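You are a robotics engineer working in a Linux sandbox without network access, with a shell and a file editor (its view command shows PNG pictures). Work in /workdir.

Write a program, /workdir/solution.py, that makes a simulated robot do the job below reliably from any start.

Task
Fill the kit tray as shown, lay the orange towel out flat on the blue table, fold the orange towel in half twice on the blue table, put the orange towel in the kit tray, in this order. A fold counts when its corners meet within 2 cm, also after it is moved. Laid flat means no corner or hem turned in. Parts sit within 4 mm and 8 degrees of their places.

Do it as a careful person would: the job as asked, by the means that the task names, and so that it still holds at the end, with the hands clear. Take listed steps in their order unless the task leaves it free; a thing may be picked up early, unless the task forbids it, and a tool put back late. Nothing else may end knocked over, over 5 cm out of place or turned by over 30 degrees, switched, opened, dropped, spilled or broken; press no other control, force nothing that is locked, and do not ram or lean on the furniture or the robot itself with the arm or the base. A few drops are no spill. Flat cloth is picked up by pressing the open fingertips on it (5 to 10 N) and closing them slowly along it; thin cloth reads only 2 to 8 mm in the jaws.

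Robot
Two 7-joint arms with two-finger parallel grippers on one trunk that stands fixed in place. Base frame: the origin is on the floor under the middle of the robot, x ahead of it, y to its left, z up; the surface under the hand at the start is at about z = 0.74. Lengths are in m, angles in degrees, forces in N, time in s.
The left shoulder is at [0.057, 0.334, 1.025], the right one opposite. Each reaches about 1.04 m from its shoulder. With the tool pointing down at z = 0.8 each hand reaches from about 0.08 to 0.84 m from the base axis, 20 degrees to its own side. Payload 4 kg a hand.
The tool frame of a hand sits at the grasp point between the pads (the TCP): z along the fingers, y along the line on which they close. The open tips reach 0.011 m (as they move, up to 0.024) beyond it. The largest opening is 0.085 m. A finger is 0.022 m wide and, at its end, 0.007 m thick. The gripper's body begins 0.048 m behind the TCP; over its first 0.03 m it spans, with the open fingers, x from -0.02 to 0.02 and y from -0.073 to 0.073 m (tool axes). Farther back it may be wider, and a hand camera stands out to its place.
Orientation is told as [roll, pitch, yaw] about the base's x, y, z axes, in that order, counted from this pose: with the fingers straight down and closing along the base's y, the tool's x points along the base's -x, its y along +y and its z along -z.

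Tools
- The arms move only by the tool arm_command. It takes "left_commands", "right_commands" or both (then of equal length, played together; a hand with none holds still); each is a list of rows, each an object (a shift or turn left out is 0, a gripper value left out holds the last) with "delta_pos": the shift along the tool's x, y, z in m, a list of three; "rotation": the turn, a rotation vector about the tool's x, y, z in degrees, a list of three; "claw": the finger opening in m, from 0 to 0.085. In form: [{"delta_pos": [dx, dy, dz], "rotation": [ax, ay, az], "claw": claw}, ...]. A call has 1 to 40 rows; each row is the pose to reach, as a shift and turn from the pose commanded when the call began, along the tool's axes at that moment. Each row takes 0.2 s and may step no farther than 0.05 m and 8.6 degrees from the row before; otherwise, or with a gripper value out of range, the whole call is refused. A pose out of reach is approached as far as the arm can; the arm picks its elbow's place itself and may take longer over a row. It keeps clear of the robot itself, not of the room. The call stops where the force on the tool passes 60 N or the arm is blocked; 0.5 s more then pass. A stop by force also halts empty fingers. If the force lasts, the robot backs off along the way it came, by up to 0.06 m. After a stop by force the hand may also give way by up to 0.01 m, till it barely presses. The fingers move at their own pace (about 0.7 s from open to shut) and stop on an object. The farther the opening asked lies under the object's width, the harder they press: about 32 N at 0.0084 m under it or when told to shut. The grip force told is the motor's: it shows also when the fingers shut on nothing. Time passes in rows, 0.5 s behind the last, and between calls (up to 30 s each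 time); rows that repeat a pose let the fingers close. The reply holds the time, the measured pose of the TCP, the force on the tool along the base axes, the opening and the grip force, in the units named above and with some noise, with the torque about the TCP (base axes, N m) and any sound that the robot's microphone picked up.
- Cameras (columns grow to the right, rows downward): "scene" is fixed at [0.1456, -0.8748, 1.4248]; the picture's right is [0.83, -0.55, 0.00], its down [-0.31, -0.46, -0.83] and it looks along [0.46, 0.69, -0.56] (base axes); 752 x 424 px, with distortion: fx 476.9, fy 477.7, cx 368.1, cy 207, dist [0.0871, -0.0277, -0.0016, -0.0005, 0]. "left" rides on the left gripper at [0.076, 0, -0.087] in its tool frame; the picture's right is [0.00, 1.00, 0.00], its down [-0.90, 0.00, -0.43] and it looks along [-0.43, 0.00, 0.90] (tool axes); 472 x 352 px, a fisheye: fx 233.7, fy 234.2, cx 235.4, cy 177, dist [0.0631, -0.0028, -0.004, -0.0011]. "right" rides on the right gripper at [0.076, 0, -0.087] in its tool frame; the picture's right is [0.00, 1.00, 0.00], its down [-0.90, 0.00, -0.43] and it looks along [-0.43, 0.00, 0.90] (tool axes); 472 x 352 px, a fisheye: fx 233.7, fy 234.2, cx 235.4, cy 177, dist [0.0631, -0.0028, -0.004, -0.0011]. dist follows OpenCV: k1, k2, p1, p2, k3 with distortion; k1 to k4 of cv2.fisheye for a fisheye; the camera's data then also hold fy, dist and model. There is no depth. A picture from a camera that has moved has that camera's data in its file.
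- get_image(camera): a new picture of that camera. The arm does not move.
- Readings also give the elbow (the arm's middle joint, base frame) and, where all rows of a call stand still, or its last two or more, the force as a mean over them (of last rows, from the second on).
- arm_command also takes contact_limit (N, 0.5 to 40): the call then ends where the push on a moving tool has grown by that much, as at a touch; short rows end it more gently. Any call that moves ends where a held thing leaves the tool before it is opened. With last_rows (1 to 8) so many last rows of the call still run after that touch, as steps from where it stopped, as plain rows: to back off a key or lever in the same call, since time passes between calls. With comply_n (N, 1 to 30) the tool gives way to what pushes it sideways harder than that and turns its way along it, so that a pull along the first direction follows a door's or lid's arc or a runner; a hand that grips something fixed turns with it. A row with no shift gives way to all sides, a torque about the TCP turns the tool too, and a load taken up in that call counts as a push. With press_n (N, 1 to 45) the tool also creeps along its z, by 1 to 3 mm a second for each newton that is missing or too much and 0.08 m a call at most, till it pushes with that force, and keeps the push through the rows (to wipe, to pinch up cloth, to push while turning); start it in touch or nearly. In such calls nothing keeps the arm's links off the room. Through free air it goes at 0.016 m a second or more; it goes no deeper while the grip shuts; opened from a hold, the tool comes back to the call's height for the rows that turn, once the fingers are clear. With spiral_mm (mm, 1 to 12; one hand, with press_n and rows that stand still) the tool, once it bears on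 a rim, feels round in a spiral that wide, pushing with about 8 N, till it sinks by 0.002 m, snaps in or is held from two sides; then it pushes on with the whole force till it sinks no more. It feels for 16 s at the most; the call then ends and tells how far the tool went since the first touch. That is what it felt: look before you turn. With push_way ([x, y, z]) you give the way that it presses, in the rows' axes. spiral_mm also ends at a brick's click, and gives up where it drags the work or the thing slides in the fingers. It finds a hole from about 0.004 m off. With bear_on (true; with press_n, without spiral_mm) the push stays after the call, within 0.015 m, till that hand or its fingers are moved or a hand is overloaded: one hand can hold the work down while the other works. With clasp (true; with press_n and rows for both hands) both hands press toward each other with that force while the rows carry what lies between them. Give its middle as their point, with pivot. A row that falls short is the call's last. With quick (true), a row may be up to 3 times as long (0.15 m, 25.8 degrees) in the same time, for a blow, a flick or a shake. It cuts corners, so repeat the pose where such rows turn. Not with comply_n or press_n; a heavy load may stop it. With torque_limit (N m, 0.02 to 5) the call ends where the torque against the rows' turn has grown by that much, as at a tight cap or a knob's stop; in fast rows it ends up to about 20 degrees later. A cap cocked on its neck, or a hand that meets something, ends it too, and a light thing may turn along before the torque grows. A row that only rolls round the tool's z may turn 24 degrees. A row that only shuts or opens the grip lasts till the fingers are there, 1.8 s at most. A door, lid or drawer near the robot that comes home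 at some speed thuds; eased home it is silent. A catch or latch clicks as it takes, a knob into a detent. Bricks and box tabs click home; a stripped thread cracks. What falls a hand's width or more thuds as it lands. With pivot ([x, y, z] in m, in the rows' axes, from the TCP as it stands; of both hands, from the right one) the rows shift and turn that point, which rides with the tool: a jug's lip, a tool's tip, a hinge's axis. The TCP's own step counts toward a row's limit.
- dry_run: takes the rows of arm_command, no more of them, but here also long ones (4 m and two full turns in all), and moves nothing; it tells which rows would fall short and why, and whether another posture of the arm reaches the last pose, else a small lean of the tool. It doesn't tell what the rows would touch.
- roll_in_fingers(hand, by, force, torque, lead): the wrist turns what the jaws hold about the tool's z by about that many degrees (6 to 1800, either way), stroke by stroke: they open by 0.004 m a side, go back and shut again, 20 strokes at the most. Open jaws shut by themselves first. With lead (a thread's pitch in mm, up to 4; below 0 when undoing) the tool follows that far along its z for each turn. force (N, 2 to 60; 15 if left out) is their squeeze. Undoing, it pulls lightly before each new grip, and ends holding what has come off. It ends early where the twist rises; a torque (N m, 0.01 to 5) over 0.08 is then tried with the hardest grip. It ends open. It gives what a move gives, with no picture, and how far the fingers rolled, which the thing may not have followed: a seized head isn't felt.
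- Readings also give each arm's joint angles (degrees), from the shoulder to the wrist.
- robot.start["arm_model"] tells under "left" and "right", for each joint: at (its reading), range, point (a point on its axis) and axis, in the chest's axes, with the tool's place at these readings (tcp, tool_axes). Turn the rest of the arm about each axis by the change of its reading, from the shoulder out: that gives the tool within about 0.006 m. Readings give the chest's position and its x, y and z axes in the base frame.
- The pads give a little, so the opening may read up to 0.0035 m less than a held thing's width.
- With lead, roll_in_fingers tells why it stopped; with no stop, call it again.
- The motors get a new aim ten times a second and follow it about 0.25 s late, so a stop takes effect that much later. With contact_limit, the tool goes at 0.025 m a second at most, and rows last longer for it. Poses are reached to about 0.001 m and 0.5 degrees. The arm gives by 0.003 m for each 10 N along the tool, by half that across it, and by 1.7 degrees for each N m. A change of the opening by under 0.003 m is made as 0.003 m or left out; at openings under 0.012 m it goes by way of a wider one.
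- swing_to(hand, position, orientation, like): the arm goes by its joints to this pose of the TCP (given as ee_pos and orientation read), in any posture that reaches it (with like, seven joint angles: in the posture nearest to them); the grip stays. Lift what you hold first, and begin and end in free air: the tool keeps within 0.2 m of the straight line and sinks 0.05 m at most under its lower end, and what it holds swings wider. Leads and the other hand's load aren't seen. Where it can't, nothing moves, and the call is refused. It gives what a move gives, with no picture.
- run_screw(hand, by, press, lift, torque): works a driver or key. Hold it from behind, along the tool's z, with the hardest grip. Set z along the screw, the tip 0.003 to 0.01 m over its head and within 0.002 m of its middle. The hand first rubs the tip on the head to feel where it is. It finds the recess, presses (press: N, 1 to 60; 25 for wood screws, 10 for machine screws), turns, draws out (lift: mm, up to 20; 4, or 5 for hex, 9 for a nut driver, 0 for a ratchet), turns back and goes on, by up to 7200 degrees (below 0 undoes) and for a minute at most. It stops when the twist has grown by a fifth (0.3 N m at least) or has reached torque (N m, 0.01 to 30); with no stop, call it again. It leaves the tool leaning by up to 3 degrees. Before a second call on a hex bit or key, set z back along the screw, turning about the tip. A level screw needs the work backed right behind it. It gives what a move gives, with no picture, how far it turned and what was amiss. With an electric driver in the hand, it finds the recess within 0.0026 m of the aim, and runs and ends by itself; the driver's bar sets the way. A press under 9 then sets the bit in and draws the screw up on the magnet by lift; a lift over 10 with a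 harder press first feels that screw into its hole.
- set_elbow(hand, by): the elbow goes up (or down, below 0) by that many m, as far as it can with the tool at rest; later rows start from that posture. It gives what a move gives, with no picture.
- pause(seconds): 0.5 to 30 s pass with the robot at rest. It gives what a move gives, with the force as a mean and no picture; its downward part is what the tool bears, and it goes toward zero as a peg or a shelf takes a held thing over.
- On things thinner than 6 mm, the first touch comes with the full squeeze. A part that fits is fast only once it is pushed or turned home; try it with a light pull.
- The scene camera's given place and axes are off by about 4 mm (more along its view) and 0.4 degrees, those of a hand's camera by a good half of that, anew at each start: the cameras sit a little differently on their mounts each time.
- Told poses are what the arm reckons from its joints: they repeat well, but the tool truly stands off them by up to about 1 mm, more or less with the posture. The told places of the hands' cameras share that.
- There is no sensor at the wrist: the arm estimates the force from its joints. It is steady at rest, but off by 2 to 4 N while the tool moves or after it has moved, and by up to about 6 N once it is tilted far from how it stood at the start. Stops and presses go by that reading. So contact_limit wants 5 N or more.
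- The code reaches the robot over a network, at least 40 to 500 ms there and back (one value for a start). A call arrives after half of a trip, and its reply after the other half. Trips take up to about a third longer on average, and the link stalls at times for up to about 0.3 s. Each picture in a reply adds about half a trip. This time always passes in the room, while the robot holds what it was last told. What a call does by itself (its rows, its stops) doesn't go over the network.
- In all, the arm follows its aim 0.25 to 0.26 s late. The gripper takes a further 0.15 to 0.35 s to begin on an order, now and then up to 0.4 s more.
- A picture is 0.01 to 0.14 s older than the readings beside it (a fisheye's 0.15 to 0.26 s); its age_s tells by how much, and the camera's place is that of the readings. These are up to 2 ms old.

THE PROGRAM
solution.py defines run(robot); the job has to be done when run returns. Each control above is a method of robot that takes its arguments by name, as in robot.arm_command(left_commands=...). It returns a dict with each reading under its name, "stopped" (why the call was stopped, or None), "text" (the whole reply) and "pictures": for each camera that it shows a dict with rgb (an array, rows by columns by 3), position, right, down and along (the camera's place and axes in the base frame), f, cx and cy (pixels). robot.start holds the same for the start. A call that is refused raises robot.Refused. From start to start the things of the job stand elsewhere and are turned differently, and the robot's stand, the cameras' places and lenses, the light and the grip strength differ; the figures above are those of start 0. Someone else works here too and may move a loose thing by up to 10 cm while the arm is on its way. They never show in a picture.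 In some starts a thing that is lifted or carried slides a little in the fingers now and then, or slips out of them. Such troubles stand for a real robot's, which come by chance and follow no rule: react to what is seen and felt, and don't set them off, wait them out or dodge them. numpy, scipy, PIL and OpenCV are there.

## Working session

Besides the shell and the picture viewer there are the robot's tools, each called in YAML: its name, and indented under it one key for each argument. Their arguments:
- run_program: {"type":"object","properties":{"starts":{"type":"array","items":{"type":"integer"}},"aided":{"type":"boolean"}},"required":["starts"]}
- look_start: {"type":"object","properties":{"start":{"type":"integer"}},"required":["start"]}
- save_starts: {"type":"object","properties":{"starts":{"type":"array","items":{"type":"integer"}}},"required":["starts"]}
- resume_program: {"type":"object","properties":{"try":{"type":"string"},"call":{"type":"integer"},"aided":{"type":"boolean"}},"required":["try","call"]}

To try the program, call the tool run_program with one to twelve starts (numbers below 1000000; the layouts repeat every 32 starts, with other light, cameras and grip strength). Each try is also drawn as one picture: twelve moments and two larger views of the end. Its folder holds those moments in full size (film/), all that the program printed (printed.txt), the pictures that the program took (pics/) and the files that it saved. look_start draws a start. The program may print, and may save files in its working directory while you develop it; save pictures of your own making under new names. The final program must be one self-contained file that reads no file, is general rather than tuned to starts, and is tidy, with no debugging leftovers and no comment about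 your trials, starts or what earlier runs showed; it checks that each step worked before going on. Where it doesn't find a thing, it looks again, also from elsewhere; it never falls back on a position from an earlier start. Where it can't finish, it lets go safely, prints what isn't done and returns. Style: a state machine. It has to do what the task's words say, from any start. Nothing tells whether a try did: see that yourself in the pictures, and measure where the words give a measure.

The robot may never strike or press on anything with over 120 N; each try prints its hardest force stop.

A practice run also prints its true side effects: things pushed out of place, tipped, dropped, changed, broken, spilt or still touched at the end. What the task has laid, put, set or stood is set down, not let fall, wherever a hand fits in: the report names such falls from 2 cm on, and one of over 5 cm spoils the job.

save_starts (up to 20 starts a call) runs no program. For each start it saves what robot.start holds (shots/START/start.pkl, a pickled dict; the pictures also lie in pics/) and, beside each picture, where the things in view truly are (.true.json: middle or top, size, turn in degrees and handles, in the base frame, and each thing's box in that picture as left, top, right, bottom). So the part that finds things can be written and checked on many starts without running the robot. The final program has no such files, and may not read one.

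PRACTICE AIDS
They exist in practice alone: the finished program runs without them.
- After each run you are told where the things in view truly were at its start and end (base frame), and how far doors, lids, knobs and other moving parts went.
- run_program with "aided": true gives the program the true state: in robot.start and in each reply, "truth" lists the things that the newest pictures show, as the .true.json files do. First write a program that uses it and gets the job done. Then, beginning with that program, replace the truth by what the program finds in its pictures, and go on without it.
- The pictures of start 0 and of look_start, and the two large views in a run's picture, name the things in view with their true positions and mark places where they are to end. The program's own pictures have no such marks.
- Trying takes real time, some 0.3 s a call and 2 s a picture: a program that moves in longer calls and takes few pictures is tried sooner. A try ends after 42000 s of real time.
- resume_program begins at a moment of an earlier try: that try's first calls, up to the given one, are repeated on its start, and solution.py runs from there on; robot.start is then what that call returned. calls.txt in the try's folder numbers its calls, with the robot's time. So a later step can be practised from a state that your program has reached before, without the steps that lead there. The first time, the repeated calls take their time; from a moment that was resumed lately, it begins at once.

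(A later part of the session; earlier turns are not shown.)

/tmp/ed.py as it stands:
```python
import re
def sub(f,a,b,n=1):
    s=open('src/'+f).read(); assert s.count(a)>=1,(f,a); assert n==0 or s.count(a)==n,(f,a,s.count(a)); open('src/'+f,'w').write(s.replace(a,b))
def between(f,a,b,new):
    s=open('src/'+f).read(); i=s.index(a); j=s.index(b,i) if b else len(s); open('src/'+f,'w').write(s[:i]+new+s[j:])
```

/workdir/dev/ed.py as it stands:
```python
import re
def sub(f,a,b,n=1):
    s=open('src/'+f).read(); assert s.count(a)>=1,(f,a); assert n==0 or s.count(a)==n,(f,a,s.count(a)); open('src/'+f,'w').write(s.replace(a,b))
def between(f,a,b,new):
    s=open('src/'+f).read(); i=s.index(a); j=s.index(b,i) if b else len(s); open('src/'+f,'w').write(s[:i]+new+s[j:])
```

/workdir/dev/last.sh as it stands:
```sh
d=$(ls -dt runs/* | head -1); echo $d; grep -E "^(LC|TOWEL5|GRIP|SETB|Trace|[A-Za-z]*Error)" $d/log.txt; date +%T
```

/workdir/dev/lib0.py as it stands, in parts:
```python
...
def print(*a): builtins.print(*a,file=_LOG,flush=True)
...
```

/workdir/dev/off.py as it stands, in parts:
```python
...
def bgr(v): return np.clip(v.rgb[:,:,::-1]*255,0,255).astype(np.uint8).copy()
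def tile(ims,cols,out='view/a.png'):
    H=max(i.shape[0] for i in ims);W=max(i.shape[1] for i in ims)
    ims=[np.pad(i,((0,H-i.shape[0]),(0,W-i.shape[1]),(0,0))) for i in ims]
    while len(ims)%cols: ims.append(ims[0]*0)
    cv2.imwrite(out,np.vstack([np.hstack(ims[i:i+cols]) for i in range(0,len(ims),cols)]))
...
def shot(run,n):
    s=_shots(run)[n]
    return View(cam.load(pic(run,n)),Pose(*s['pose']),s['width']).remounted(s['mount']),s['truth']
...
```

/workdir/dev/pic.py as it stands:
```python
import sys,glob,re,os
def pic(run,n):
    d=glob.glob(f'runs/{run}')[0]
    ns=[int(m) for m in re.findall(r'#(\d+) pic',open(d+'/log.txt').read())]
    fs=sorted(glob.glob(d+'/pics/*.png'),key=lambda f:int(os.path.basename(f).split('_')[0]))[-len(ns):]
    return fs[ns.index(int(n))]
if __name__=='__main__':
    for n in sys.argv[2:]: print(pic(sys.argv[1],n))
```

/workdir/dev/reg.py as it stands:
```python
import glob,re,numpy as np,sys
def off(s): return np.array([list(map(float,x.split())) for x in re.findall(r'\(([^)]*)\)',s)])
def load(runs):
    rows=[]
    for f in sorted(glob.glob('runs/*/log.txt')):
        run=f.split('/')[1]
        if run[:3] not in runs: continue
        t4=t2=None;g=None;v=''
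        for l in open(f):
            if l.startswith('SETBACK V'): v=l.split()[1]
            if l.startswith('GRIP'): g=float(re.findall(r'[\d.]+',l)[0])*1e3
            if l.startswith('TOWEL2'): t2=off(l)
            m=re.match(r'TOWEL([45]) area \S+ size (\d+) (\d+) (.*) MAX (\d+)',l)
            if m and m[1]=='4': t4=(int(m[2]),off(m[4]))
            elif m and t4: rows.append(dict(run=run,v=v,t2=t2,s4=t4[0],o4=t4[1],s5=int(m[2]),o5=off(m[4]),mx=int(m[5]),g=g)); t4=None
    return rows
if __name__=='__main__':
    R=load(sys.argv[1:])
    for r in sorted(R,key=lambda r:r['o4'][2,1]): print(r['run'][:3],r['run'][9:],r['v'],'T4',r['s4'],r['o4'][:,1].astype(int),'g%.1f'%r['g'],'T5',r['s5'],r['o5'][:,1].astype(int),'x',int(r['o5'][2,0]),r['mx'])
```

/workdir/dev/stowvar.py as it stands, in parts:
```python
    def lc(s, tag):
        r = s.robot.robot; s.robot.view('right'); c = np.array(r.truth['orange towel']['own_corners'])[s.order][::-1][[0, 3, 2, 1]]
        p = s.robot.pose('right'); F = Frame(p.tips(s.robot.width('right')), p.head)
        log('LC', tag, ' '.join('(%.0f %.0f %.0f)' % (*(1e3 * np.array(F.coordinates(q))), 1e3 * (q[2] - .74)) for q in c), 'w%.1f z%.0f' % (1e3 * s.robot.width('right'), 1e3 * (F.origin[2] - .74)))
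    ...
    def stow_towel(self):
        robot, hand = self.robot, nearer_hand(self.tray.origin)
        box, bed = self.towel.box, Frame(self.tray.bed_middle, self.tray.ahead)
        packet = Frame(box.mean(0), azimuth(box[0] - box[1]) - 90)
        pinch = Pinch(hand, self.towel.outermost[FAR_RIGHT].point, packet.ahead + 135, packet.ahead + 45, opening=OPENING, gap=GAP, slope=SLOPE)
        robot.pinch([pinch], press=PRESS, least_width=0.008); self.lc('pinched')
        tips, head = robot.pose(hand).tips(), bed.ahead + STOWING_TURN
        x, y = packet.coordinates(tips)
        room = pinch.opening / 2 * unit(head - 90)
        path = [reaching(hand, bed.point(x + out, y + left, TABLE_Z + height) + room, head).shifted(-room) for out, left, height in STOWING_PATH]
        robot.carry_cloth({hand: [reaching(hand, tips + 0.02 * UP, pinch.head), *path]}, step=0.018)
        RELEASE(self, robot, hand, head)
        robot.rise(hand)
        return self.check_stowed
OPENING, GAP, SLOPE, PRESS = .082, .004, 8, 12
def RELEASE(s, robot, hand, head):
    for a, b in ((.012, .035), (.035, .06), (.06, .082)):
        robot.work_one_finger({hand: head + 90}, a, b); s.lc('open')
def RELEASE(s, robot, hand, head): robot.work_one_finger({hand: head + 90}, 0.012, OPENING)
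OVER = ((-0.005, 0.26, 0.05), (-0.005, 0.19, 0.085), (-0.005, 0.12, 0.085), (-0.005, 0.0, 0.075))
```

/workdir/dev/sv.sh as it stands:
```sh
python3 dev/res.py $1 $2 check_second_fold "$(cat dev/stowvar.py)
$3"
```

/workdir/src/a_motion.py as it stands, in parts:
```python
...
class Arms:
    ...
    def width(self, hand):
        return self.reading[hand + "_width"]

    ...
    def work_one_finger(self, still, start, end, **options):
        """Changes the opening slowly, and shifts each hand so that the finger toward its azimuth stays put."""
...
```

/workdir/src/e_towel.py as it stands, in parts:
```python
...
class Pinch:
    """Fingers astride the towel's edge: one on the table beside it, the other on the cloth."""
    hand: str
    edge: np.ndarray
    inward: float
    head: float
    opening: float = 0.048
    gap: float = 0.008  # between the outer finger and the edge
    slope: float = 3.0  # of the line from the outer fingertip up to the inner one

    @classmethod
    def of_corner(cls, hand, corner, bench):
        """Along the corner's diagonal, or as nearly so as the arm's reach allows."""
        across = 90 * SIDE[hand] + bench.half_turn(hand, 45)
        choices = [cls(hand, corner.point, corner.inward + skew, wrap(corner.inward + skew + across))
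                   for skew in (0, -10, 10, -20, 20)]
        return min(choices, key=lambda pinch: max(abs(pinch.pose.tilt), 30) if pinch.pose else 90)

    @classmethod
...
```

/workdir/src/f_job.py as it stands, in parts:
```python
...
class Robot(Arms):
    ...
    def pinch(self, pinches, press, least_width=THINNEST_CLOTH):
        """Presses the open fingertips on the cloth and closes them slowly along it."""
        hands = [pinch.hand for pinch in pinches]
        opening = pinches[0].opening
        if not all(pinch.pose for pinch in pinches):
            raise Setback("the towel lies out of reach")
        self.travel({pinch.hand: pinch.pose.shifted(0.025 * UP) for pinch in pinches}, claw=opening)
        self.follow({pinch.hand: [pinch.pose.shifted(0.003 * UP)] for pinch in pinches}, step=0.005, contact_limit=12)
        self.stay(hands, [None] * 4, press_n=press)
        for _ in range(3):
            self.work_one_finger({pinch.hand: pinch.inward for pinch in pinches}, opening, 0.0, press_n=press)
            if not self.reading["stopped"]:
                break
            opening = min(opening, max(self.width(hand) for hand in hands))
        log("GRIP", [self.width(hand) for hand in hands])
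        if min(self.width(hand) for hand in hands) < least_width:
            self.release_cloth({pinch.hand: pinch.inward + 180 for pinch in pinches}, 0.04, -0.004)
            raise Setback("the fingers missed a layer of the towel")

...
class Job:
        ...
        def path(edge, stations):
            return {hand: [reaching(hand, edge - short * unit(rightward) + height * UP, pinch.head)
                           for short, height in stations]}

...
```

```bash
cd /workdir && rm -f view/a.png; python3 - <<'EOF'
exec(open('dev/off.py').read())
ims=[]
for n in (355,379,382,400):
    v,T=shot('091_start222',n); ims.append(bgr(v)); print(n,T['orange towel']['own_corners'],T['orange towel']['centre'])
tile(ims,2)
EOF
sed -n 571,636p runs/091_start222/log.txt | cut -c1-130
```

```text
355 [[0.703, 0.302, 0.76], [0.723, 0.138, 0.743], [0.716, 0.124, 0.75], [0.701, 0.282, 0.755]] [0.637, 0.275, 0.749]
379 [[0.475, 0.18, 0.766], [0.518, 0.015, 0.743], [0.58, -0.001, 0.767], [0.503, 0.144, 0.755]] [0.455, 0.08, 0.739]
382 [[0.475, 0.18, 0.766], [0.518, 0.015, 0.743], [0.58, -0.001, 0.767], [0.503, 0.144, 0.755]] [0.455, 0.08, 0.739]
400 [[0.403, 0.152, 0.016], [0.514, -0.006, 0.003], [0.458, -0.004, 0.049], [0.349, 0.019, 0.003]] [0.414, -0.027, 0.022]
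STATE pick_towel_up
HEM [(5.8, True), (6.4, True), (6.5, True)]
   #359 844.4 l [0.7121, 0.3773, 0.7872] [3.2, -0.1, 135.6] F [0.5, -1.4, 0.8] w 0.0483 0.0 q [-4, 63, 4, 49, -6, 71, 52]  
   #359 844.4 r [0.5635, 0.1384, 0.7882] [-2.5, -0.2, 134.2] F [0.1, -0.6, -0.6] w 0.0483 0.1 q [41, 64, -4, 46, 4, 67, -90]  
   #360 846.3 l [0.7142, 0.3787, 0.7714] [3.0, 0.2, 136.1] F [-1.9, -0.3, 8.0] w 0.0486 1.4 q [-4, 64, 4, 49, -6, 69, 52] {'contac
   #360 846.3 r [0.5649, 0.1391, 0.7666] [-3.3, 0.2, 134.2] F [-1.6, 0.3, 1.6] w 0.0483 0.1 q [42, 66, -4, 48, 4, 64, -90] {'conta
   #361 847.8 l [0.7142, 0.3786, 0.7717] [3.0, 0.1, 136.1] F [-1.8, -1.3, 7.5] w 0.0486 1.2 q [-4, 64, 4, 49, -6, 69, 52] {'press_
   #361 847.8 r [0.5661, 0.1404, 0.7647] [-3.7, 0.2, 134.2] F [-1.1, 0.3, 4.9] w 0.0486 0.9 q [42, 66, -4, 48, 4, 63, -90] {'press
   #362 851.5 l [0.6984, 0.3628, 0.7765] [2.5, 0.0, 135.9] F [1.6, 0.7, 7.7] w 0.0067 5.7 q [-2, 61, 4, 56, -6, 65, 51] {'press_n'
   #362 851.5 r [0.5825, 0.1567, 0.7688] [-3.7, 0.1, 134.2] F [-1.4, -1.6, 7.0] w 0.0051 24.5 q [42, 70, -3, 38, 4, 69, -90] {'pre
GRIP [0.0067, 0.0051]
   #363 856.2 l [0.7123, 0.3785, 0.7737] [3.1, 0.1, 135.9] F [-0.2, -2.6, 3.8] w 0.0506 0.1 q [-4, 64, 4, 50, -6, 69, 52]  
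   #364 858.9 l [0.7119, 0.3767, 0.8125] [-0.1, 0.0, 136.0] F [0.2, -2.0, 1.1] w 0.0506 0.0 q [-2, 59, 5, 53, -5, 68, 51]  
   #365 861.6 l [0.6963, 0.361, 0.7879] [-0.1, 0.0, 136.0] F [0.9, -1.3, 2.1] w 0.0403 0.1 q [-1, 58, 4, 59, -4, 62, 49]  
   #366 863.4 l [0.698, 0.3621, 0.7729] [0.0, 0.2, 136.0] F [-1.1, 0.8, 12.5] w 0.0406 2.0 q [-2, 60, 4, 59, -4, 61, 49] {'contact
   #367 864.9 l [0.6977, 0.3621, 0.7751] [0.0, 0.2, 136.0] F [0.5, -0.7, 5.5] w 0.0403 0.3 q [-2, 60, 4, 60, -4, 61, 49] {'press_n
   #368 868.2 l [0.684, 0.3487, 0.7777] [-0.3, 0.1, 135.8] F [1.6, 1.9, 6.3] w 0.007 25.2 q [0, 57, 4, 64, -4, 58, 48] {'press_n':
GRIP [0.007]
   #369 869.7 l [0.6828, 0.3479, 0.8545] [-0.1, 0.0, 135.7] F [0.5, -1.2, 1.8] w 0.007 24.4 q [0, 52, 4, 60, -3, 68, 48]  
   #369 869.7 r [0.5825, 0.1567, 0.8423] [-3.3, 0.1, 134.2] F [0.4, 1.0, -1.9] w 0.0051 24.4 q [42, 66, -3, 32, 3, 79, -90]  
STATE spread_towel
   #370 875.3 l [0.8366, 0.1564, 1.1264] [30.4, 17.6, -129.8] F [1.2, -0.1, -0.2] w 0.0064 22.6 q [17, 48, 19, 28, -18, 70, -53]  
   #370 875.3 r [0.8361, -0.0674, 1.1231] [-36.7, 16.6, 129.5] F [-1.0, 0.2, -1.5] w 0.0048 24.1 q [18, 48, -2, 32, 2, 60, -64]  
   #371 879.2 l [0.837, 0.1813, 1.1268] [30.6, 17.4, -130.0] F [-0.2, -3.4, 1.8] w 0.0064 22.5 q [15, 47, 18, 30, -18, 69, -50] {'
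   #371 879.2 r [0.8362, -0.0919, 1.1236] [-36.8, 16.5, 129.6] F [0.7, 2.6, 0.8] w 0.0048 23.8 q [15, 46, -3, 36, 1, 58, -62] {'co
GAP 0.133 0.0064 0.0048
   #372 888.0 l [0.5694, 0.1762, 0.8751] [0.3, -0.1, -134.5] F [1.0, -3.5, 1.3] w 0.0058 20.6 q [27, 40, 18, 84, -14, 59, -52]  
   #372 888.0 r [0.5725, -0.0894, 0.8739] [-0.7, 0.2, 135.5] F [-0.5, 2.8, 0.0] w 0.0048 22.9 q [24, 43, -2, 76, 2, 61, -71]  
   #373 889.7 l [0.4813, 0.1763, 0.7783] [0.5, 0.5, -134.4] F [2.2, -2.2, 10.4] w 0.0061 21.9 q [30, 40, 15, 107, -16, 35, -51]  
   #373 889.7 r [0.4815, -0.0903, 0.7752] [0.3, -0.1, 135.6] F [0.2, 2.8, 0.2] w 0.0048 22.8 q [28, 44, -2, 98, 2, 39, -75]  
   #374 895.1 l [0.4633, 0.193, 0.7741] [-0.2, 0.0, -134.6] F [0.0, -2.1, 4.4] w 0.0499 0.9 q [28, 39, 14, 110, -16, 33, -49]  
   #374 895.1 r [0.4654, -0.107, 0.7749] [0.5, -0.2, 135.7] F [-0.2, 1.2, -0.8] w 0.0506 0.0 q [28, 42, -2, 102, 2, 37, -75]  
   #375 897.8 l [0.4343, 0.2211, 0.8088] [-0.2, 0.0, -134.6] F [1.2, -1.0, 1.4] w 0.0499 0.1 q [27, 32, 16, 116, -14, 34, -47]  
   #375 897.8 r [0.4364, -0.1353, 0.81] [-0.1, 0.2, 135.7] F [-1.2, 0.7, 0.2] w 0.0506 0.0 q [26, 34, -2, 109, 2, 36, -73]  
STATE inspect_towel
   #376 902.7 l [0.3644, 0.7762, 1.0412] [0.0, 15.2, -124.7] F [0.7, -1.3, 2.1] w 0.0848 0.0 q [-32, 24, 37, 84, -18, 63, 15]  
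   #377 907.4 r [0.5821, 0.0202, 1.0878] [-0.1, 11.6, -135.1] F [0.0, 0.3, -0.1] w 0.0851 0.0 q [24, 39, -21, 46, 12, 85, 5]  
   #378 908.3 r [0.582, 0.02, 1.0881] [-0.1, 11.7, -135.2] F [-0.1, 0.2, -0.2] w 0.0851 0.0 q [24, 39, -21, 46, 12, 85, 5]  
   #379 pic right
   #380 911.4 r [0.5653, 0.0722, 1.0888] [-0.1, 12.3, 169.8] F [0.4, -0.2, -0.6] w 0.0851 0.0 q [42, 45, -5, 32, 14, 95, -53]  
   #381 912.3 r [0.5653, 0.0719, 1.0891] [-0.1, 12.3, 169.9] F [0.5, -0.1, -0.5] w 0.0851 0.0 q [42, 45, -6, 32, 14, 95, -53]  
   #382 pic right
TABLE 0.4309233836810759 0.003111360170982436 0.41368075021935624 0.04016704496299344
TOWEL1 area 0.24 size 314 142 open 0.33 top 31 sides [172  68 164  46]
TRAY share 0.54 [2.5 0.1] 0.1
FLAT? [ 99 301  83 196] [282 235] [ 4.4  3.   5.3 12.4]
STATE pick_towel_up
HEM []
   #383 916.6 r [0.468, -0.0842, 0.7882] [-2.9, -0.3, 167.7] F [0.7, -0.4, -0.1] w 0.0483 0.0 q [23, 41, -10, 101, 7, 36, -48]  
   #384 918.3 r [0.4691, -0.0828, 0.7671] [-3.1, -0.1, 167.7] F [1.7, 0.0, 4.3] w 0.0483 0.7 q [23, 44, -9, 102, 7, 33, -48] {'con
   #385 919.9 r [0.4693, -0.0827, 0.7661] [-3.2, -0.1, 167.7] F [0.8, 0.3, 6.8] w 0.0486 1.1 q [23, 44, -9, 102, 7, 33, -48] {'pre
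   #386 923.6 r [0.4751, -0.0604, 0.7695] [-3.2, 0.2, 167.7] F [1.8, -1.2, 6.7] w 0.0064 6.1 q [26, 44, -9, 98, 7, 35, -50] {'pres
GRIP [0.0064]
   #387 927.8 r [0.4695, -0.0824, 0.7677] [-3.1, -0.1, 167.5] F [0.1, 1.6, -0.5] w 0.0506 0.3 q [24, 43, -9, 102, 7, 33, -48]  
   #388 929.7 r [0.4697, -0.081, 0.8077] [0.1, 0.1, 167.4] F [1.9, 0.2, 0.2] w 0.0506 0.0 q [26, 40, -7, 98, 7, 43, -50]  
   #389 932.5 r [0.4738, -0.0607, 0.7871] [0.2, 0.0, 167.5] F [0.0, -0.6, -0.2] w 0.0403 0.1 q [29, 43, -6, 96, 7, 42, -51]  
   #390 934.2 r [0.474, -0.0606, 0.7666] [-0.2, 0.1, 168.0] F [1.5, 0.6, 0.5] w 0.0403 0.1 q [29, 45, -6, 96, 7, 38, -51] {'contac
   #391 935.7 r [0.4744, -0.06, 0.7623] [-0.3, 0.2, 168.0] F [0.2, 1.1, 4.8] w 0.0403 0.0 q [29, 46, -6, 97, 7, 38, -51] {'press_n
   #392 939.0 r [0.4793, -0.0429, 0.7637] [-0.1, 0.0, 167.7] F [-1.8, -2.7, 4.1] w 0.0 23.8 q [31, 47, -6, 93, 6, 40, -52] {'press
GRIP [0.0]
   #393 943.1 r [0.4737, -0.064, 0.761] [-0.4, 0.1, 167.7] F [0.4, 0.5, -1.7] w 0.0506 0.1 q [29, 46, -6, 97, 7, 37, -50]  
   #394 945.8 r [0.4652, -0.1027, 0.8056] [-0.1, 0.0, 167.7] F [-0.2, -0.3, -1.8] w 0.0506 0.1 q [25, 39, -7, 101, 6, 40, -47]  
SETBACK the fingers missed a layer of the towel
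STATE recover
   #395 946.8 l [0.3645, 0.7759, 1.0413] [0.0, 15.2, -124.7] F [0.7, -0.9, 0.7] w 0.0848 0.0 q [-32, 23, 37, 84, -18, 63, 15]  
   #396 948.7 r [0.4652, -0.1027, 0.9104] [-0.1, -0.1, 167.7] F [1.7, 0.6, -1.0] w 0.0506 0.0 q [24, 29, -8, 95, 4, 57, -45]  
```

View /workdir/view/a.png

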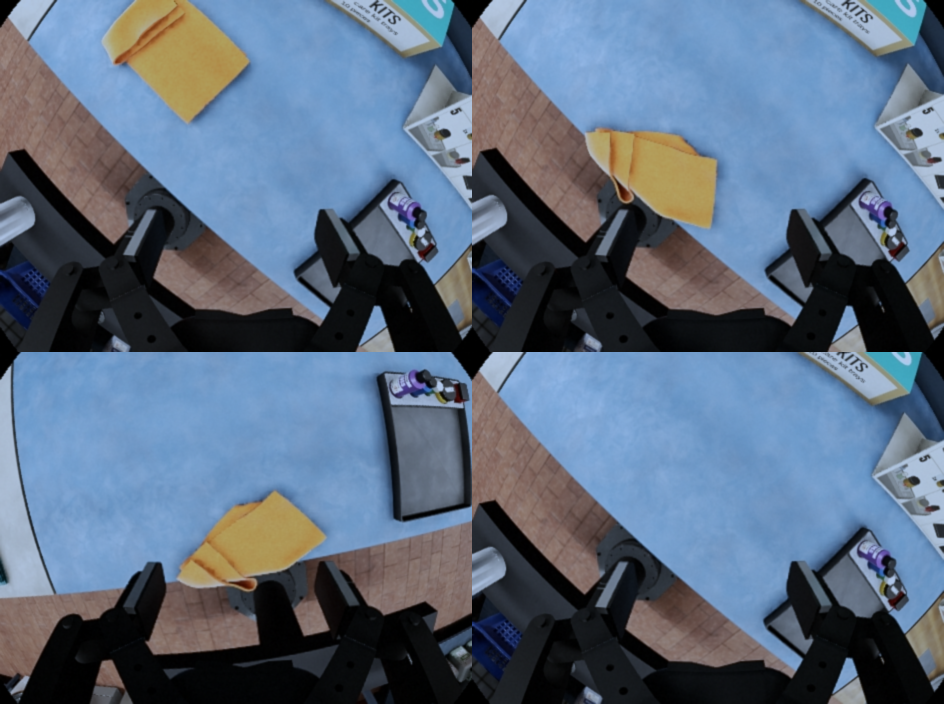

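```bash
cd /workdir && cat > /tmp/e.py <<'EOF'
exec(open('dev/ed.py').read())
sub('e_towel.py', '''    slope: float = 3.0  # of the line from the outer fingertip up to the inner one
''', '''    slope: float = 3.0  # of the line from the outer fingertip up to the inner one
    closed: float = 0.0  # the opening asked at the end
''', 1)
sub('f_job.py', '''            self.work_one_finger({pinch.hand: pinch.inward for pinch in pinches}, opening, 0.0, press_n=press)''',
 '''            self.work_one_finger({pinch.hand: pinch.inward for pinch in pinches}, opening, closed, press_n=press)''', 1)
sub('f_job.py', '''        opening = pinches[0].opening
''', '''        opening, closed = pinches[0].opening, pinches[0].closed
''', 1)
s=open('dev/stowvar.py').read()
s=s.replace('slope=SLOPE)','slope=SLOPE, closed=CLOSED)').replace('OPENING, GAP, SLOPE, PRESS = .082, .004, 8, 12','OPENING, GAP, SLOPE, PRESS, CLOSED = .085, .002, 8, 12, 0')
s=s.replace("def RELEASE(s, robot, hand, head): robot.work_one_finger({hand: head + 90}, 0.012, OPENING)","def RELEASE(s, robot, hand, head): s.lc('there F%.0f' % robot.reading['right_grasp_force']); robot.work_one_finger({hand: head + 90}, robot.width(hand), OPENING)")
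s+='\nSTOWING_PATH = OVER + ((0.007, -0.032, 0.029), (-0.003, 0.01, 0.029))\n'
open('dev/stowvar.py','w').write(s)
EOF
python3 /tmp/e.py; tail -5 dev/stowvar.py; sh dev/sv.sh 091_start221 315 "CLOSED = .018"
```

```text
        robot.work_one_finger({hand: head + 90}, a, b); s.lc('open')
def RELEASE(s, robot, hand, head): s.lc('there F%.0f' % robot.reading['right_grasp_force']); robot.work_one_finger({hand: head + 90}, robot.width(hand), OPENING)
OVER = ((-0.005, 0.26, 0.05), (-0.005, 0.19, 0.085), (-0.005, 0.12, 0.085), (-0.005, 0.0, 0.075))

STOWING_PATH = OVER + ((0.007, -0.032, 0.029), (-0.003, 0.01, 0.029))
```

resume_program:
  try: "091_start221"
  call: 315
  aided: true

```text
start 221: the program ran to its end; ended at 787 s after 23 calls; force stops 0; side effects: none; picture: runs/092_start221/film.png
truly, at the start (base frame, m): gloss bottle middle [0.516, 0.237, 0.798], turned -63.0 degrees; rain repellent bottle middle [0.785, 0.267, 0.783], turned 2.0 degrees; scent vial middle [0.703, 0.245, 0.773], turned -43.0 degrees; wax pot middle [0.489, 0.338, 0.764], turned -160.0 degrees; applicator block middle [0.426, 0.124, 0.766], turned 84.0 degrees; orange towel middle [0.612, 0.015, 0.759], its own corners [[0.654, 0.09, 0.743], [0.7, -0.05, 0.747], [0.602, -0.12, 0.743], [0.517, 0.12, 0.743]], 35% lying open; blue table top [0.744, -0.16, 0.74], turned -90.0 degrees; kit tray top [0.545, -0.495, 0.744], turned -90.0 degrees
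truly, at the end (base frame, m): gloss bottle middle [0.702, -0.399, 0.806], turned -109.0 degrees; rain repellent bottle middle [0.703, -0.448, 0.791], turned -167.0 degrees; scent vial middle [0.702, -0.489, 0.781], turned 164.0 degrees; wax pot middle [0.702, -0.54, 0.772], turned -172.0 degrees; applicator block middle [0.701, -0.597, 0.774], turned -90.0 degrees; orange towel middle [0.551, -0.485, 0.755], its own corners [[0.624, -0.564, 0.766], [0.622, -0.556, 0.747], [0.626, -0.572, 0.747], [0.625, -0.575, 0.752]], 27% lying open; blue table top [0.744, -0.16, 0.74], turned -90.0 degrees; kit tray top [0.545, -0.496, 0.744], turned -90.0 degrees; kit tray middle [0.58, -0.496, 0.756], turned -90.0 degrees; folded t-shirt middle [0.615, 0.828, 0.769], turned -89.0 degrees; folded t-shirt middle [0.611, 0.818, 0.749], turned -91.0 degrees; leaflet middle [0.887, -0.529, 0.873], turned -97.0 degrees
```

```bash
cd /workdir && sed -i 's/TOWEL5/TOWEL/' dev/last.sh; sh dev/last.sh; sh dev/sv.sh 091_start221 315 "CLOSED = 0"
```

```text
runs/092_start221
TOWEL4 area 0.24 size 178 175 (-0 -17) (3 -14) (4 -16) MAX 17 z [21 14  9  3]
GRIP [0.0177]
LC pinched (15 1 61) (-2 -10 20) (1 -9 14) (1 -8 9) w17.7 z9
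LC there F2 (17 9 76) (-0 -7 38) (2 -7 32) (2 -7 25) w18.0 z26
TOWEL5 area 0.26 size 192 180 (1 -11) (2 -8) (-2 8) MAX 19 z [26 12  7  7]
LC top 0.773
11:53:00
```

resume_program:
  try: "091_start221"
  call: 315
  aided: true

```text
start 221: the program ran to its end; ended at 788 s after 23 calls; force stops 0; side effects: none; picture: runs/093_start221/film.png
truly, at the start (base frame, m): gloss bottle middle [0.516, 0.237, 0.798], turned -63.0 degrees; rain repellent bottle middle [0.785, 0.267, 0.783], turned 2.0 degrees; scent vial middle [0.703, 0.245, 0.773], turned -43.0 degrees; wax pot middle [0.489, 0.338, 0.764], turned -160.0 degrees; applicator block middle [0.426, 0.124, 0.766], turned 84.0 degrees; orange towel middle [0.612, 0.015, 0.759], its own corners [[0.654, 0.09, 0.743], [0.7, -0.05, 0.747], [0.602, -0.12, 0.743], [0.517, 0.12, 0.743]], 35% lying open; blue table top [0.744, -0.16, 0.74], turned -90.0 degrees; kit tray top [0.545, -0.495, 0.744], turned -90.0 degrees
truly, at the end (base frame, m): gloss bottle middle [0.702, -0.399, 0.806], turned -109.0 degrees; rain repellent bottle middle [0.703, -0.448, 0.791], turned -167.0 degrees; scent vial middle [0.702, -0.489, 0.781], turned 164.0 degrees; wax pot middle [0.702, -0.54, 0.772], turned -172.0 degrees; applicator block middle [0.701, -0.597, 0.774], turned -90.0 degrees; orange towel middle [0.548, -0.488, 0.756], its own corners [[0.624, -0.559, 0.766], [0.625, -0.56, 0.747], [0.627, -0.572, 0.747], [0.625, -0.574, 0.753]], 27% lying open; blue table top [0.744, -0.16, 0.74], turned -90.0 degrees; kit tray top [0.545, -0.496, 0.744], turned -90.0 degrees; kit tray middle [0.58, -0.496, 0.756], turned -90.0 degrees; folded t-shirt middle [0.615, 0.828, 0.769], turned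 -89.0 degrees; folded t-shirt middle [0.611, 0.818, 0.749], turned -91.0 degrees; leaflet middle [0.887, -0.529, 0.873], turned -97.0 degrees
```

```bash
cd /workdir && sh dev/last.sh
```

```text
runs/093_start221
TOWEL4 area 0.25 size 179 175 (-0 -17) (3 -14) (4 -16) MAX 17 z [21 14  9  3]
GRIP [0.0117]
LC pinched (18 -5 56) (-0 -7 21) (3 -6 15) (1 -5 10) w11.7 z9
LC there F40 (18 1 72) (-0 -5 38) (3 -4 33) (1 -4 27) w10.8 z26
TOWEL5 area 0.26 size 187 180 (1 -15) (3 -13) (1 -1) MAX 15 z [26 13  7  7]
LC top 0.773
11:56:14
```

```bash
cd /workdir; ls -d runs/0[6-9]* | sed 's/runs.//' | tr '\n' ' ' | cut -c1-1500; echo; for d in runs/07[89]* runs/08[0-578]*; do echo $d $(grep -E "^(GRIP|TOWEL5)" $d/log.txt | tail -2 | cut -c1-70); done; grep -B1 -A12 "STATE stow_towel" runs/091_start221/log.txt | cut -c1-170 | tail -8;  grep -A16 "STATE stow_towel" runs/091_start227/log.txt | cut -c1-170 | tail -10
```

```text
060_start514 060_start546 060_start578 060_start610 061_start514 061_start546 061_start578 061_start610 062_start141 062_start142 062_start143 062_start144 062_start145 062_start146 062_start147 062_start148 062_start642 062_start674 062_start706 062_start738 063_start144 064_start144 065_start144 066_start144 067_start144 068_start144 069_start144 070_start144 071_start144 072_start149 072_start150 072_start151 072_start152 072_start153 072_start154 072_start155 072_start156 072_start157 072_start158 072_start770 072_start802 073_start159 073_start160 073_start161 073_start163 073_start164 073_start165 073_start166 073_start167 073_start168 073_start169 073_start834 073_start866 074_start163 075_start163 076_start163 077_start170 077_start171 077_start172 077_start173 077_start174 077_start175 077_start176 077_start177 077_start178 077_start179 077_start180 077_start181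 078_start176 079_start176 080_start176 081_start176 082_start179 083_start179 084_start179 085_start176 086_start182 086_start183 086_start184 086_start185 086_start186 086_start187 086_start188 086_start189 086_start190 086_start191 086_start192 086_start193 087_start176 088_start176 089_start195 089_start196 089_start197 089_start198 089_start199 089_start200 089_start201 089_start202 089_start203 089_start204 089_start205 089_start206 090_start207 090_start208 090_start209 090_start210 090_start211 090_start212 090_start213 090_start214 090_start215 090_start216 090_start217 090_start218 091_start218 091_s

runs/078_start176 GRIP [0.0104] TOWEL5 area 0.26 size 193 179 (-1 -15) (0 -14) (-12 14) MAX 31 z [26 1
runs/079_start176 GRIP [0.012] TOWEL5 area 0.26 size 188 181 (1 -15) (1 -15) (-3 3) MAX 17 z [24 13
runs/080_start176 GRIP [0.0116] TOWEL5 area 0.27 size 189 182 (3 -13) (3 -12) (2 8) MAX 21 z [24 13 7
runs/081_start176 GRIP [0.012] TOWEL5 area 0.26 size 187 181 (0 -14) (1 -13) (5 6) MAX 21 z [25 13 7
runs/082_start179 GRIP [0.0092] TOWEL5 area 0.27 size 188 186 (-13 -11) (-8 -14) (-27 5) MAX 28 z [28
runs/083_start179 GRIP [0.0092] TOWEL5 area 0.27 size 197 181 (-6 -15) (-3 -18) (-19 11) MAX 33 z [29
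runs/084_start179 GRIP [0.0276] TOWEL5 area 0.27 size 190 184 (-5 -15) (-1 -14) (-4 -5) MAX 16 z [32 1
runs/085_start176 GRIP [0.0328] TOWEL5 area 0.27 size 195 179 (1 -14) (-0 -11) (-2 12) MAX 26 z [24 12
runs/087_start176 GRIP [0.0116] TOWEL5 area 0.26 size 186 187 (4 -8) (2 -5) (0 11) MAX 19 z [25 12 7
runs/088_start176 GRIP [0.012] TOWEL5 area 0.27 size 192 185 (-1 -15) (-2 -10) (-2 1) MAX 17 z [26 14
   #328 762.0 r [0.584, -0.1099, 0.7828] [-7.9, 0.1, -130.9] F [0.1, 0.5, -0.1] w 0.0852 0.1 q [8, 55, -21, 73, 12, 58, 21]  
   #329 763.7 r [0.5832, -0.1115, 0.7609] [-7.9, 0.1, -131.0] F [-1.5, -0.2, 1.8] w 0.0852 0.0 q [8, 57, -21, 74, 12, 55, 21] {'contact_limit': 12} 
   #330 765.3 r [0.5833, -0.1116, 0.7573] [-7.7, 0.1, -131.1] F [-1.8, -2.4, 10.6] w 0.0855 1.4 q [9, 57, -20, 74, 12, 55, 21] {'press_n': 12} 
   #331 771.4 r [0.5546, -0.0853, 0.7741] [-7.8, 0.2, -131.1] F [1.0, -1.9, 11.7] w 0.0105 40.9 q [11, 54, -21, 79, 12, 53, 17] {'press_n': 12} 
GRIP [0.0105]
   #332 779.5 r [0.5669, -0.517, 0.7887] [-0.1, -0.2, -116.9] F [0.8, -0.5, 1.9] w 0.0105 40.2 q [-32, 50, -21, 85, 21, 50, 67]  
   #333 784.6 r [0.5986, -0.5331, 0.788] [-0.4, 0.0, -116.7] F [-1.3, 0.2, 1.0] w 0.0852 0.0 q [-32, 53, -21, 76, 20, 55, 70]  
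   #334 786.7 r [0.5985, -0.533, 0.9111] [-0.3, 0.1, -116.7] F [0.1, 1.1, 0.3] w 0.0852 0.1 q [-32, 45, -23, 68, 17, 70, 73]  
   #294 697.7 r [0.6043, -0.1266, 0.7571] [-8.0, 0.0, -133.3] F [-0.2, 0.3, 10.2] w 0.0856 0.6 q [15, 57, -4, 71, -4, 56, 32] {'press_n': 12} 
   #295 703.2 r [0.5769, -0.0988, 0.7732] [-8.2, 0.3, -133.4] F [2.9, -1.1, 11.1] w 0.014 21.4 q [18, 54, -4, 75, -5, 55, 29] {'press_n': 12} 
GRIP [0.014]
   #296 710.4 r [0.5683, -0.4604, 0.789] [0.1, -0.1, -117.0] F [1.0, 0.1, 2.3] w 0.0132 20.3 q [-18, 46, -5, 89, 6, 46, 73]  
   #297 715.1 r [0.6007, -0.4769, 0.7881] [0.1, -0.4, -116.8] F [0.5, 2.8, 0.4] w 0.0852 0.0 q [-18, 50, -5, 80, 6, 50, 74]  
   #298 717.3 r [0.6004, -0.4767, 0.9104] [0.2, -0.3, -116.8] F [0.0, 1.5, 1.5] w 0.0852 0.0 q [-19, 40, -6, 73, 5, 66, 75]  
STATE check_stowed
   #299 720.8 r [0.4876, -0.4422, 0.9194] [0.1, 12.0, 176.9] F [0.6, 1.2, 0.4] w 0.0852 0.0 q [-12, 19, 7, 111, -8, 39, 21]  
   #300 721.7 r [0.4877, -0.4422, 0.9191] [0.0, 11.9, 177.0] F [0.5, 1.1, 0.5] w 0.0852 0.1 q [-12, 19, 7, 111, -8, 39, 21]  
   #301 pic right
```

```bash
cd /workdir && python3 - <<'EOF'
import re,sys
s=open('dev/reg.py').read()
s=s.replace("            if l.startswith('GRIP'): g=","            if (m:=re.search(r' w [-\\d.]+ ([\\d.]+) q',l)) and 'press_n' not in l and g and F is None: F=float(m[1])\n            if l.startswith('GRIP'): F=None; g=").replace("g=None;","g=F=None;").replace("g=g)","g=g,F=F)")
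open('dev/reg.py','w').write(s)
sys.path.insert(0,'dev'); import reg, numpy as np
R=reg.load('055 062 073 077 089 091'.split())
F=np.array([r['F'] for r in R]); g=np.array([r['g'] for r in R]); c4=np.array([r['o4'][2,1] for r in R])
d=np.array([(r['o5'][2,1]-r['o5'][1,1])-(r['o4'][2,1]-r['o4'][1,1]) for r in R]); mx=np.array([r['mx'] for r in R]); dx=np.array([r['o5'][2,0]-r['o4'][2,0] for r in R])
for lo,hi in((0,24),(24,28),(28,32),(32,36),(36,50)):
    k=(F>=lo)&(F<hi); print(lo,hi,k.sum(),'g %.1f'%g[k].mean(),'d %.1f %.1f'%(d[k].mean(),d[k].std()),'dx %.1f %.1f'%(dx[k].mean(),dx[k].std()),sorted(mx[k].tolist()))
A=np.c_[np.ones(len(R)),F-30,g-12,c4+11]
for y in (d,dx,mx):
    b=np.linalg.lstsq(A,y,rcond=None)[0]; sd=(y-A@b).std(); print(b.round(2),'se',(sd*np.sqrt(np.diag(np.linalg.inv(A.T@A)))).round(2),sd.round(1),y.std().round(1))
EOF
sh dev/sv.sh 091_start221 315 "CLOSED = .009"
```

```text
0 24 20 g 13.3 d 7.8 2.7 dx -5.6 5.9 [10, 11, 12, 13, 13, 14, 14, 14, 14, 14, 14, 15, 15, 16, 16, 16, 16, 18, 22, 22]
24 28 8 g 12.3 d 9.0 2.2 dx -4.9 3.8 [12, 13, 13, 14, 15, 15, 15, 17]
28 32 10 g 11.7 d 8.8 3.4 dx -6.1 6.6 [13, 15, 16, 16, 17, 17, 18, 19, 21, 25]
32 36 11 g 11.3 d 6.9 3.0 dx -3.8 4.0 [10, 11, 12, 13, 13, 14, 15, 16, 16, 17, 18]
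36 50 22 g 11.3 d 9.8 4.6 dx -4.3 6.0 [10, 11, 13, 13, 14, 14, 14, 14, 15, 15, 15, 15, 16, 17, 17, 17, 17, 18, 20, 22, 25, 31]
[ 8.63  0.03 -0.56  0.15] se [0.42 0.08 0.5  0.12] 3.5 3.6
[-5.04  0.28  2.18 -0.14] se [0.62 0.12 0.75 0.17] 5.2 5.6
[15.66 -0.12 -1.75 -0.06] se [0.39 0.07 0.47 0.11] 3.2 3.6
```

resume_program:
  try: "091_start221"
  call: 315
  aided: true

```text
start 221: the program ran to its end; ended at 788 s after 23 calls; force stops 0; side effects: none; picture: runs/094_start221/film.png
truly, at the start (base frame, m): gloss bottle middle [0.516, 0.237, 0.798], turned -63.0 degrees; rain repellent bottle middle [0.785, 0.267, 0.783], turned 2.0 degrees; scent vial middle [0.703, 0.245, 0.773], turned -43.0 degrees; wax pot middle [0.489, 0.338, 0.764], turned -160.0 degrees; applicator block middle [0.426, 0.124, 0.766], turned 84.0 degrees; orange towel middle [0.612, 0.015, 0.759], its own corners [[0.654, 0.09, 0.743], [0.7, -0.05, 0.747], [0.602, -0.12, 0.743], [0.517, 0.12, 0.743]], 35% lying open; blue table top [0.744, -0.16, 0.74], turned -90.0 degrees; kit tray top [0.545, -0.495, 0.744], turned -90.0 degrees
truly, at the end (base frame, m): gloss bottle middle [0.702, -0.399, 0.806], turned -109.0 degrees; rain repellent bottle middle [0.703, -0.448, 0.791], turned -167.0 degrees; scent vial middle [0.702, -0.489, 0.781], turned 164.0 degrees; wax pot middle [0.702, -0.54, 0.772], turned -172.0 degrees; applicator block middle [0.701, -0.597, 0.774], turned -90.0 degrees; orange towel middle [0.546, -0.486, 0.756], its own corners [[0.623, -0.558, 0.764], [0.625, -0.552, 0.747], [0.627, -0.568, 0.747], [0.625, -0.571, 0.752]], 27% lying open; blue table top [0.744, -0.16, 0.74], turned -90.0 degrees; kit tray top [0.545, -0.496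, 0.744], turned -90.0 degrees; kit tray middle [0.58, -0.496, 0.756], turned -90.0 degrees; folded t-shirt middle [0.615, 0.828, 0.769], turned -89.0 degrees; folded t-shirt middle [0.611, 0.818, 0.749], turned -91.0 degrees; leaflet middle [0.887, -0.529, 0.873], turned -97.0 degrees
```

```bash
cd /workdir && sh dev/last.sh
```

```text
runs/094_start221
TOWEL4 area 0.25 size 179 175 (-0 -17) (3 -14) (4 -16) MAX 17 z [21 14  9  3]
GRIP [0.0123]
LC pinched (12 -7 54) (0 -7 21) (3 -6 16) (1 -5 9) w12.3 z9
LC there F17 (13 -1 70) (1 -5 37) (4 -4 32) (2 -5 25) w12.0 z24
TOWEL5 area 0.26 size 190 179 (2 -13) (4 -10) (2 6) MAX 19 z [24 12  7  7]
LC top 0.773
11:59:59
```

```bash
cd /workdir && cat > dev/opt.py <<'EOF'
import sys; sys.path.insert(0,'dev'); import reg, numpy as np
from scipy.stats import norm
R=[r for r in reg.load('055 062 073 077 089 091'.split()) if r['t2'] is not None]
for b in '055 062 073 077 089 091'.split():
    Q=[r for r in R if r['run'][:3]==b]; print(b,len(Q),'T2',np.mean([r['t2'] for r in Q],0).round(1).tolist(),'T4',np.mean([r['o4'] for r in Q],0).round(1).tolist(),'T5',np.mean([r['o5'] for r in Q],0).round(1).tolist())
ref={k:np.mean([r[k] for r in R if r['run'][:3]=='091'],0) for k in('t2','o4')}
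for r in R:
    Q=[q for q in R if q['run'][:3]==r['run'][:3]]
    r['d2']=ref['t2']-np.mean([q['t2'] for q in Q],0); r['d4']=ref['o4']-np.mean([q['o4'] for q in Q],0)
T2=np.array([r['t2']+r['d2'] for r in R]); O4=np.array([r['o4']+r['d4'] for r in R]); O5=np.array([r['o5']+r['d4'] for r in R])
def mx(O):
    O=np.concatenate([O[:,:1]*0,O],1); return np.linalg.norm(O[:,:,None]-O[:,None],axis=-1).max((1,2))
P=lambda m: 100*norm.cdf((m-20)/1.5).mean()
def ev(s,t,xl=0,xr=0,xt=0):
    D=np.array([[xl,s],[xr+xt,t-s],[xt,t]])
    return P(np.linalg.norm(T2+[[xl,-s],[xr,-s]],axis=-1).max(1)),P(mx(O4+D)),P(mx(O5+D))
for s in (-2,0,2,4): print('s',s,' | '.join('t%d %2.0f %2.0f %2.0f'%(t,*ev(s,t)) for t in (-4,-2,0,2,4)))
for xr in (-4,-2,0,2): print('xr',xr,' | '.join('xt%d %2.0f %2.0f %2.0f'%(t,*ev(1,0,0,xr,t)) for t in (-2,0,2,4,6)))
EOF
python3 dev/opt.py
```

```text
055 12 T2 [[1.8, -14.2], [-1.4, -2.0]] T4 [[0.8, -11.8], [-0.4, -12.5], [1.1, -10.2]] T5 [[-0.4, -9.0], [-2.2, -6.6], [-4.7, 3.1]]
062 10 T2 [[2.3, -15.4], [-1.8, -1.9]] T4 [[2.2, -12.0], [0.9, -11.8], [2.2, -9.4]] T5 [[1.9, -8.6], [0.4, -7.0], [-3.1, 2.9]]
073 12 T2 [[1.8, -14.2], [-1.3, -1.1]] T4 [[1.6, -12.4], [0.6, -12.5], [1.7, -11.3]] T5 [[1.6, -10.7], [-0.3, -9.8], [-2.6, -0.2]]
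077 13 T2 [[2.1, -14.0], [-1.8, -1.8]] T4 [[0.5, -12.1], [-0.8, -14.7], [0.5, -12.6]] T5 [[-0.2, -10.0], [-2.1, -10.2], [-6.8, -0.5]]
089 13 T2 [[1.8, -14.5], [-1.9, -1.6]] T4 [[0.8, -10.5], [0.2, -12.1], [2.1, -10.2]] T5 [[0.8, -10.5], [-0.7, -10.5], [-0.2, 1.6]]
091 11 T2 [[0.9, -11.5], [-0.6, -0.2]] T4 [[-0.3, -13.6], [1.5, -13.5], [2.0, -13.5]] T5 [[0.0, -12.1], [-0.7, -10.8], [-2.6, -0.6]]
s -2 t-4  0 34 14 | t-2  0 21 14 | t0  0 14 18 | t2  0 11 25 | t4  0 10 35
s 0 t-4  1 36 16 | t-2  1 19 10 | t0  1  9 10 | t2  1  5 14 | t4  1  4 21
s 2 t-4  3 52 29 | t-2  3 27 17 | t0  3 11 10 | t2  3  4 10 | t4  3  2 13
s 4 t-4  8 75 46 | t-2  8 51 33 | t0  8 24 20 | t2  8  7 13 | t4  8  2 12
xr -4 xt-2  2 13 14 | xt0  2 10 11 | xt2  2 10  9 | xt4  2 10  9 | xt6  2 13 10
xr -2 xt-2  2 11 12 | xt0  2  9 10 | xt2  2  9  9 | xt4  2 11  9 | xt6  2 14 10
xr 0 xt-2  2 10 10 | xt0  2  9  9 | xt2  2 10  9 | xt4  2 12 10 | xt6  2 16 10
xr 2 xt-2  2 10 10 | xt0  2 10 10 | xt2  2 11  9 | xt4  2 14 10 | xt6  2 23 13
```

```bash
cd /workdir; cat dev/pkdata.py; ls -t dev | head -12; df -h /workdir | tail -1
```

```text
exec(open('dev/off.py').read())
log=lambda *a:None
def packets(*pats):
    for d in sorted(g for a in pats for g in glob.glob('runs/'+a)):
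        run=d[5:]; ns=[None,None]; cyc=-1
        for l in open(d+'/log.txt'):
            if (m:=re.match(r'\s+#(\d+) pic [lr]',l)): ns=[ns[1],int(m[1])]
            elif l.startswith('SETBACK V'): cyc+=1
            elif l.startswith('TABLE'): tb=[float(x) for x in l.split()[1:]]
            elif (m:=re.match(r'TOWEL([45])',l)):
                (v0,_),(v1,T)=shot(run,ns[0]),shot(run,ns[1]); t=T['orange towel']; c=np.array(t['own_corners']); k=c[:,2].argmax()
                table=Table(np.array([*tb[:2],0]),tb[2],0,0); y=table.coordinates(t['centre'])[1]; table=replace(table,right_end=y-.22,left_end=y+.2)
                if abs(wrap(azimuth(c.mean(0)-t['centre'])+45-tb[2]))>30: continue
                yield dict(name='%s.%d T%s'%(run[1:3]+'_'+run[9:],cyc,m[1]),layers=int(m[1]),views=[v0,v1],table=table,c=c,top=c[k],line=l.strip(),max=1e3*max(flat_distance(a,b) for a in c for b in c),run=run,ns=ns)
opt.py
reg.py
last.sh
stowvar.py
partdata.py
sc.py
hc.py
sv.sh
big5.py
z_trial_full.py
mid2.py
res.py
/dev/vda        252G  7.6G   74G  10% /
```

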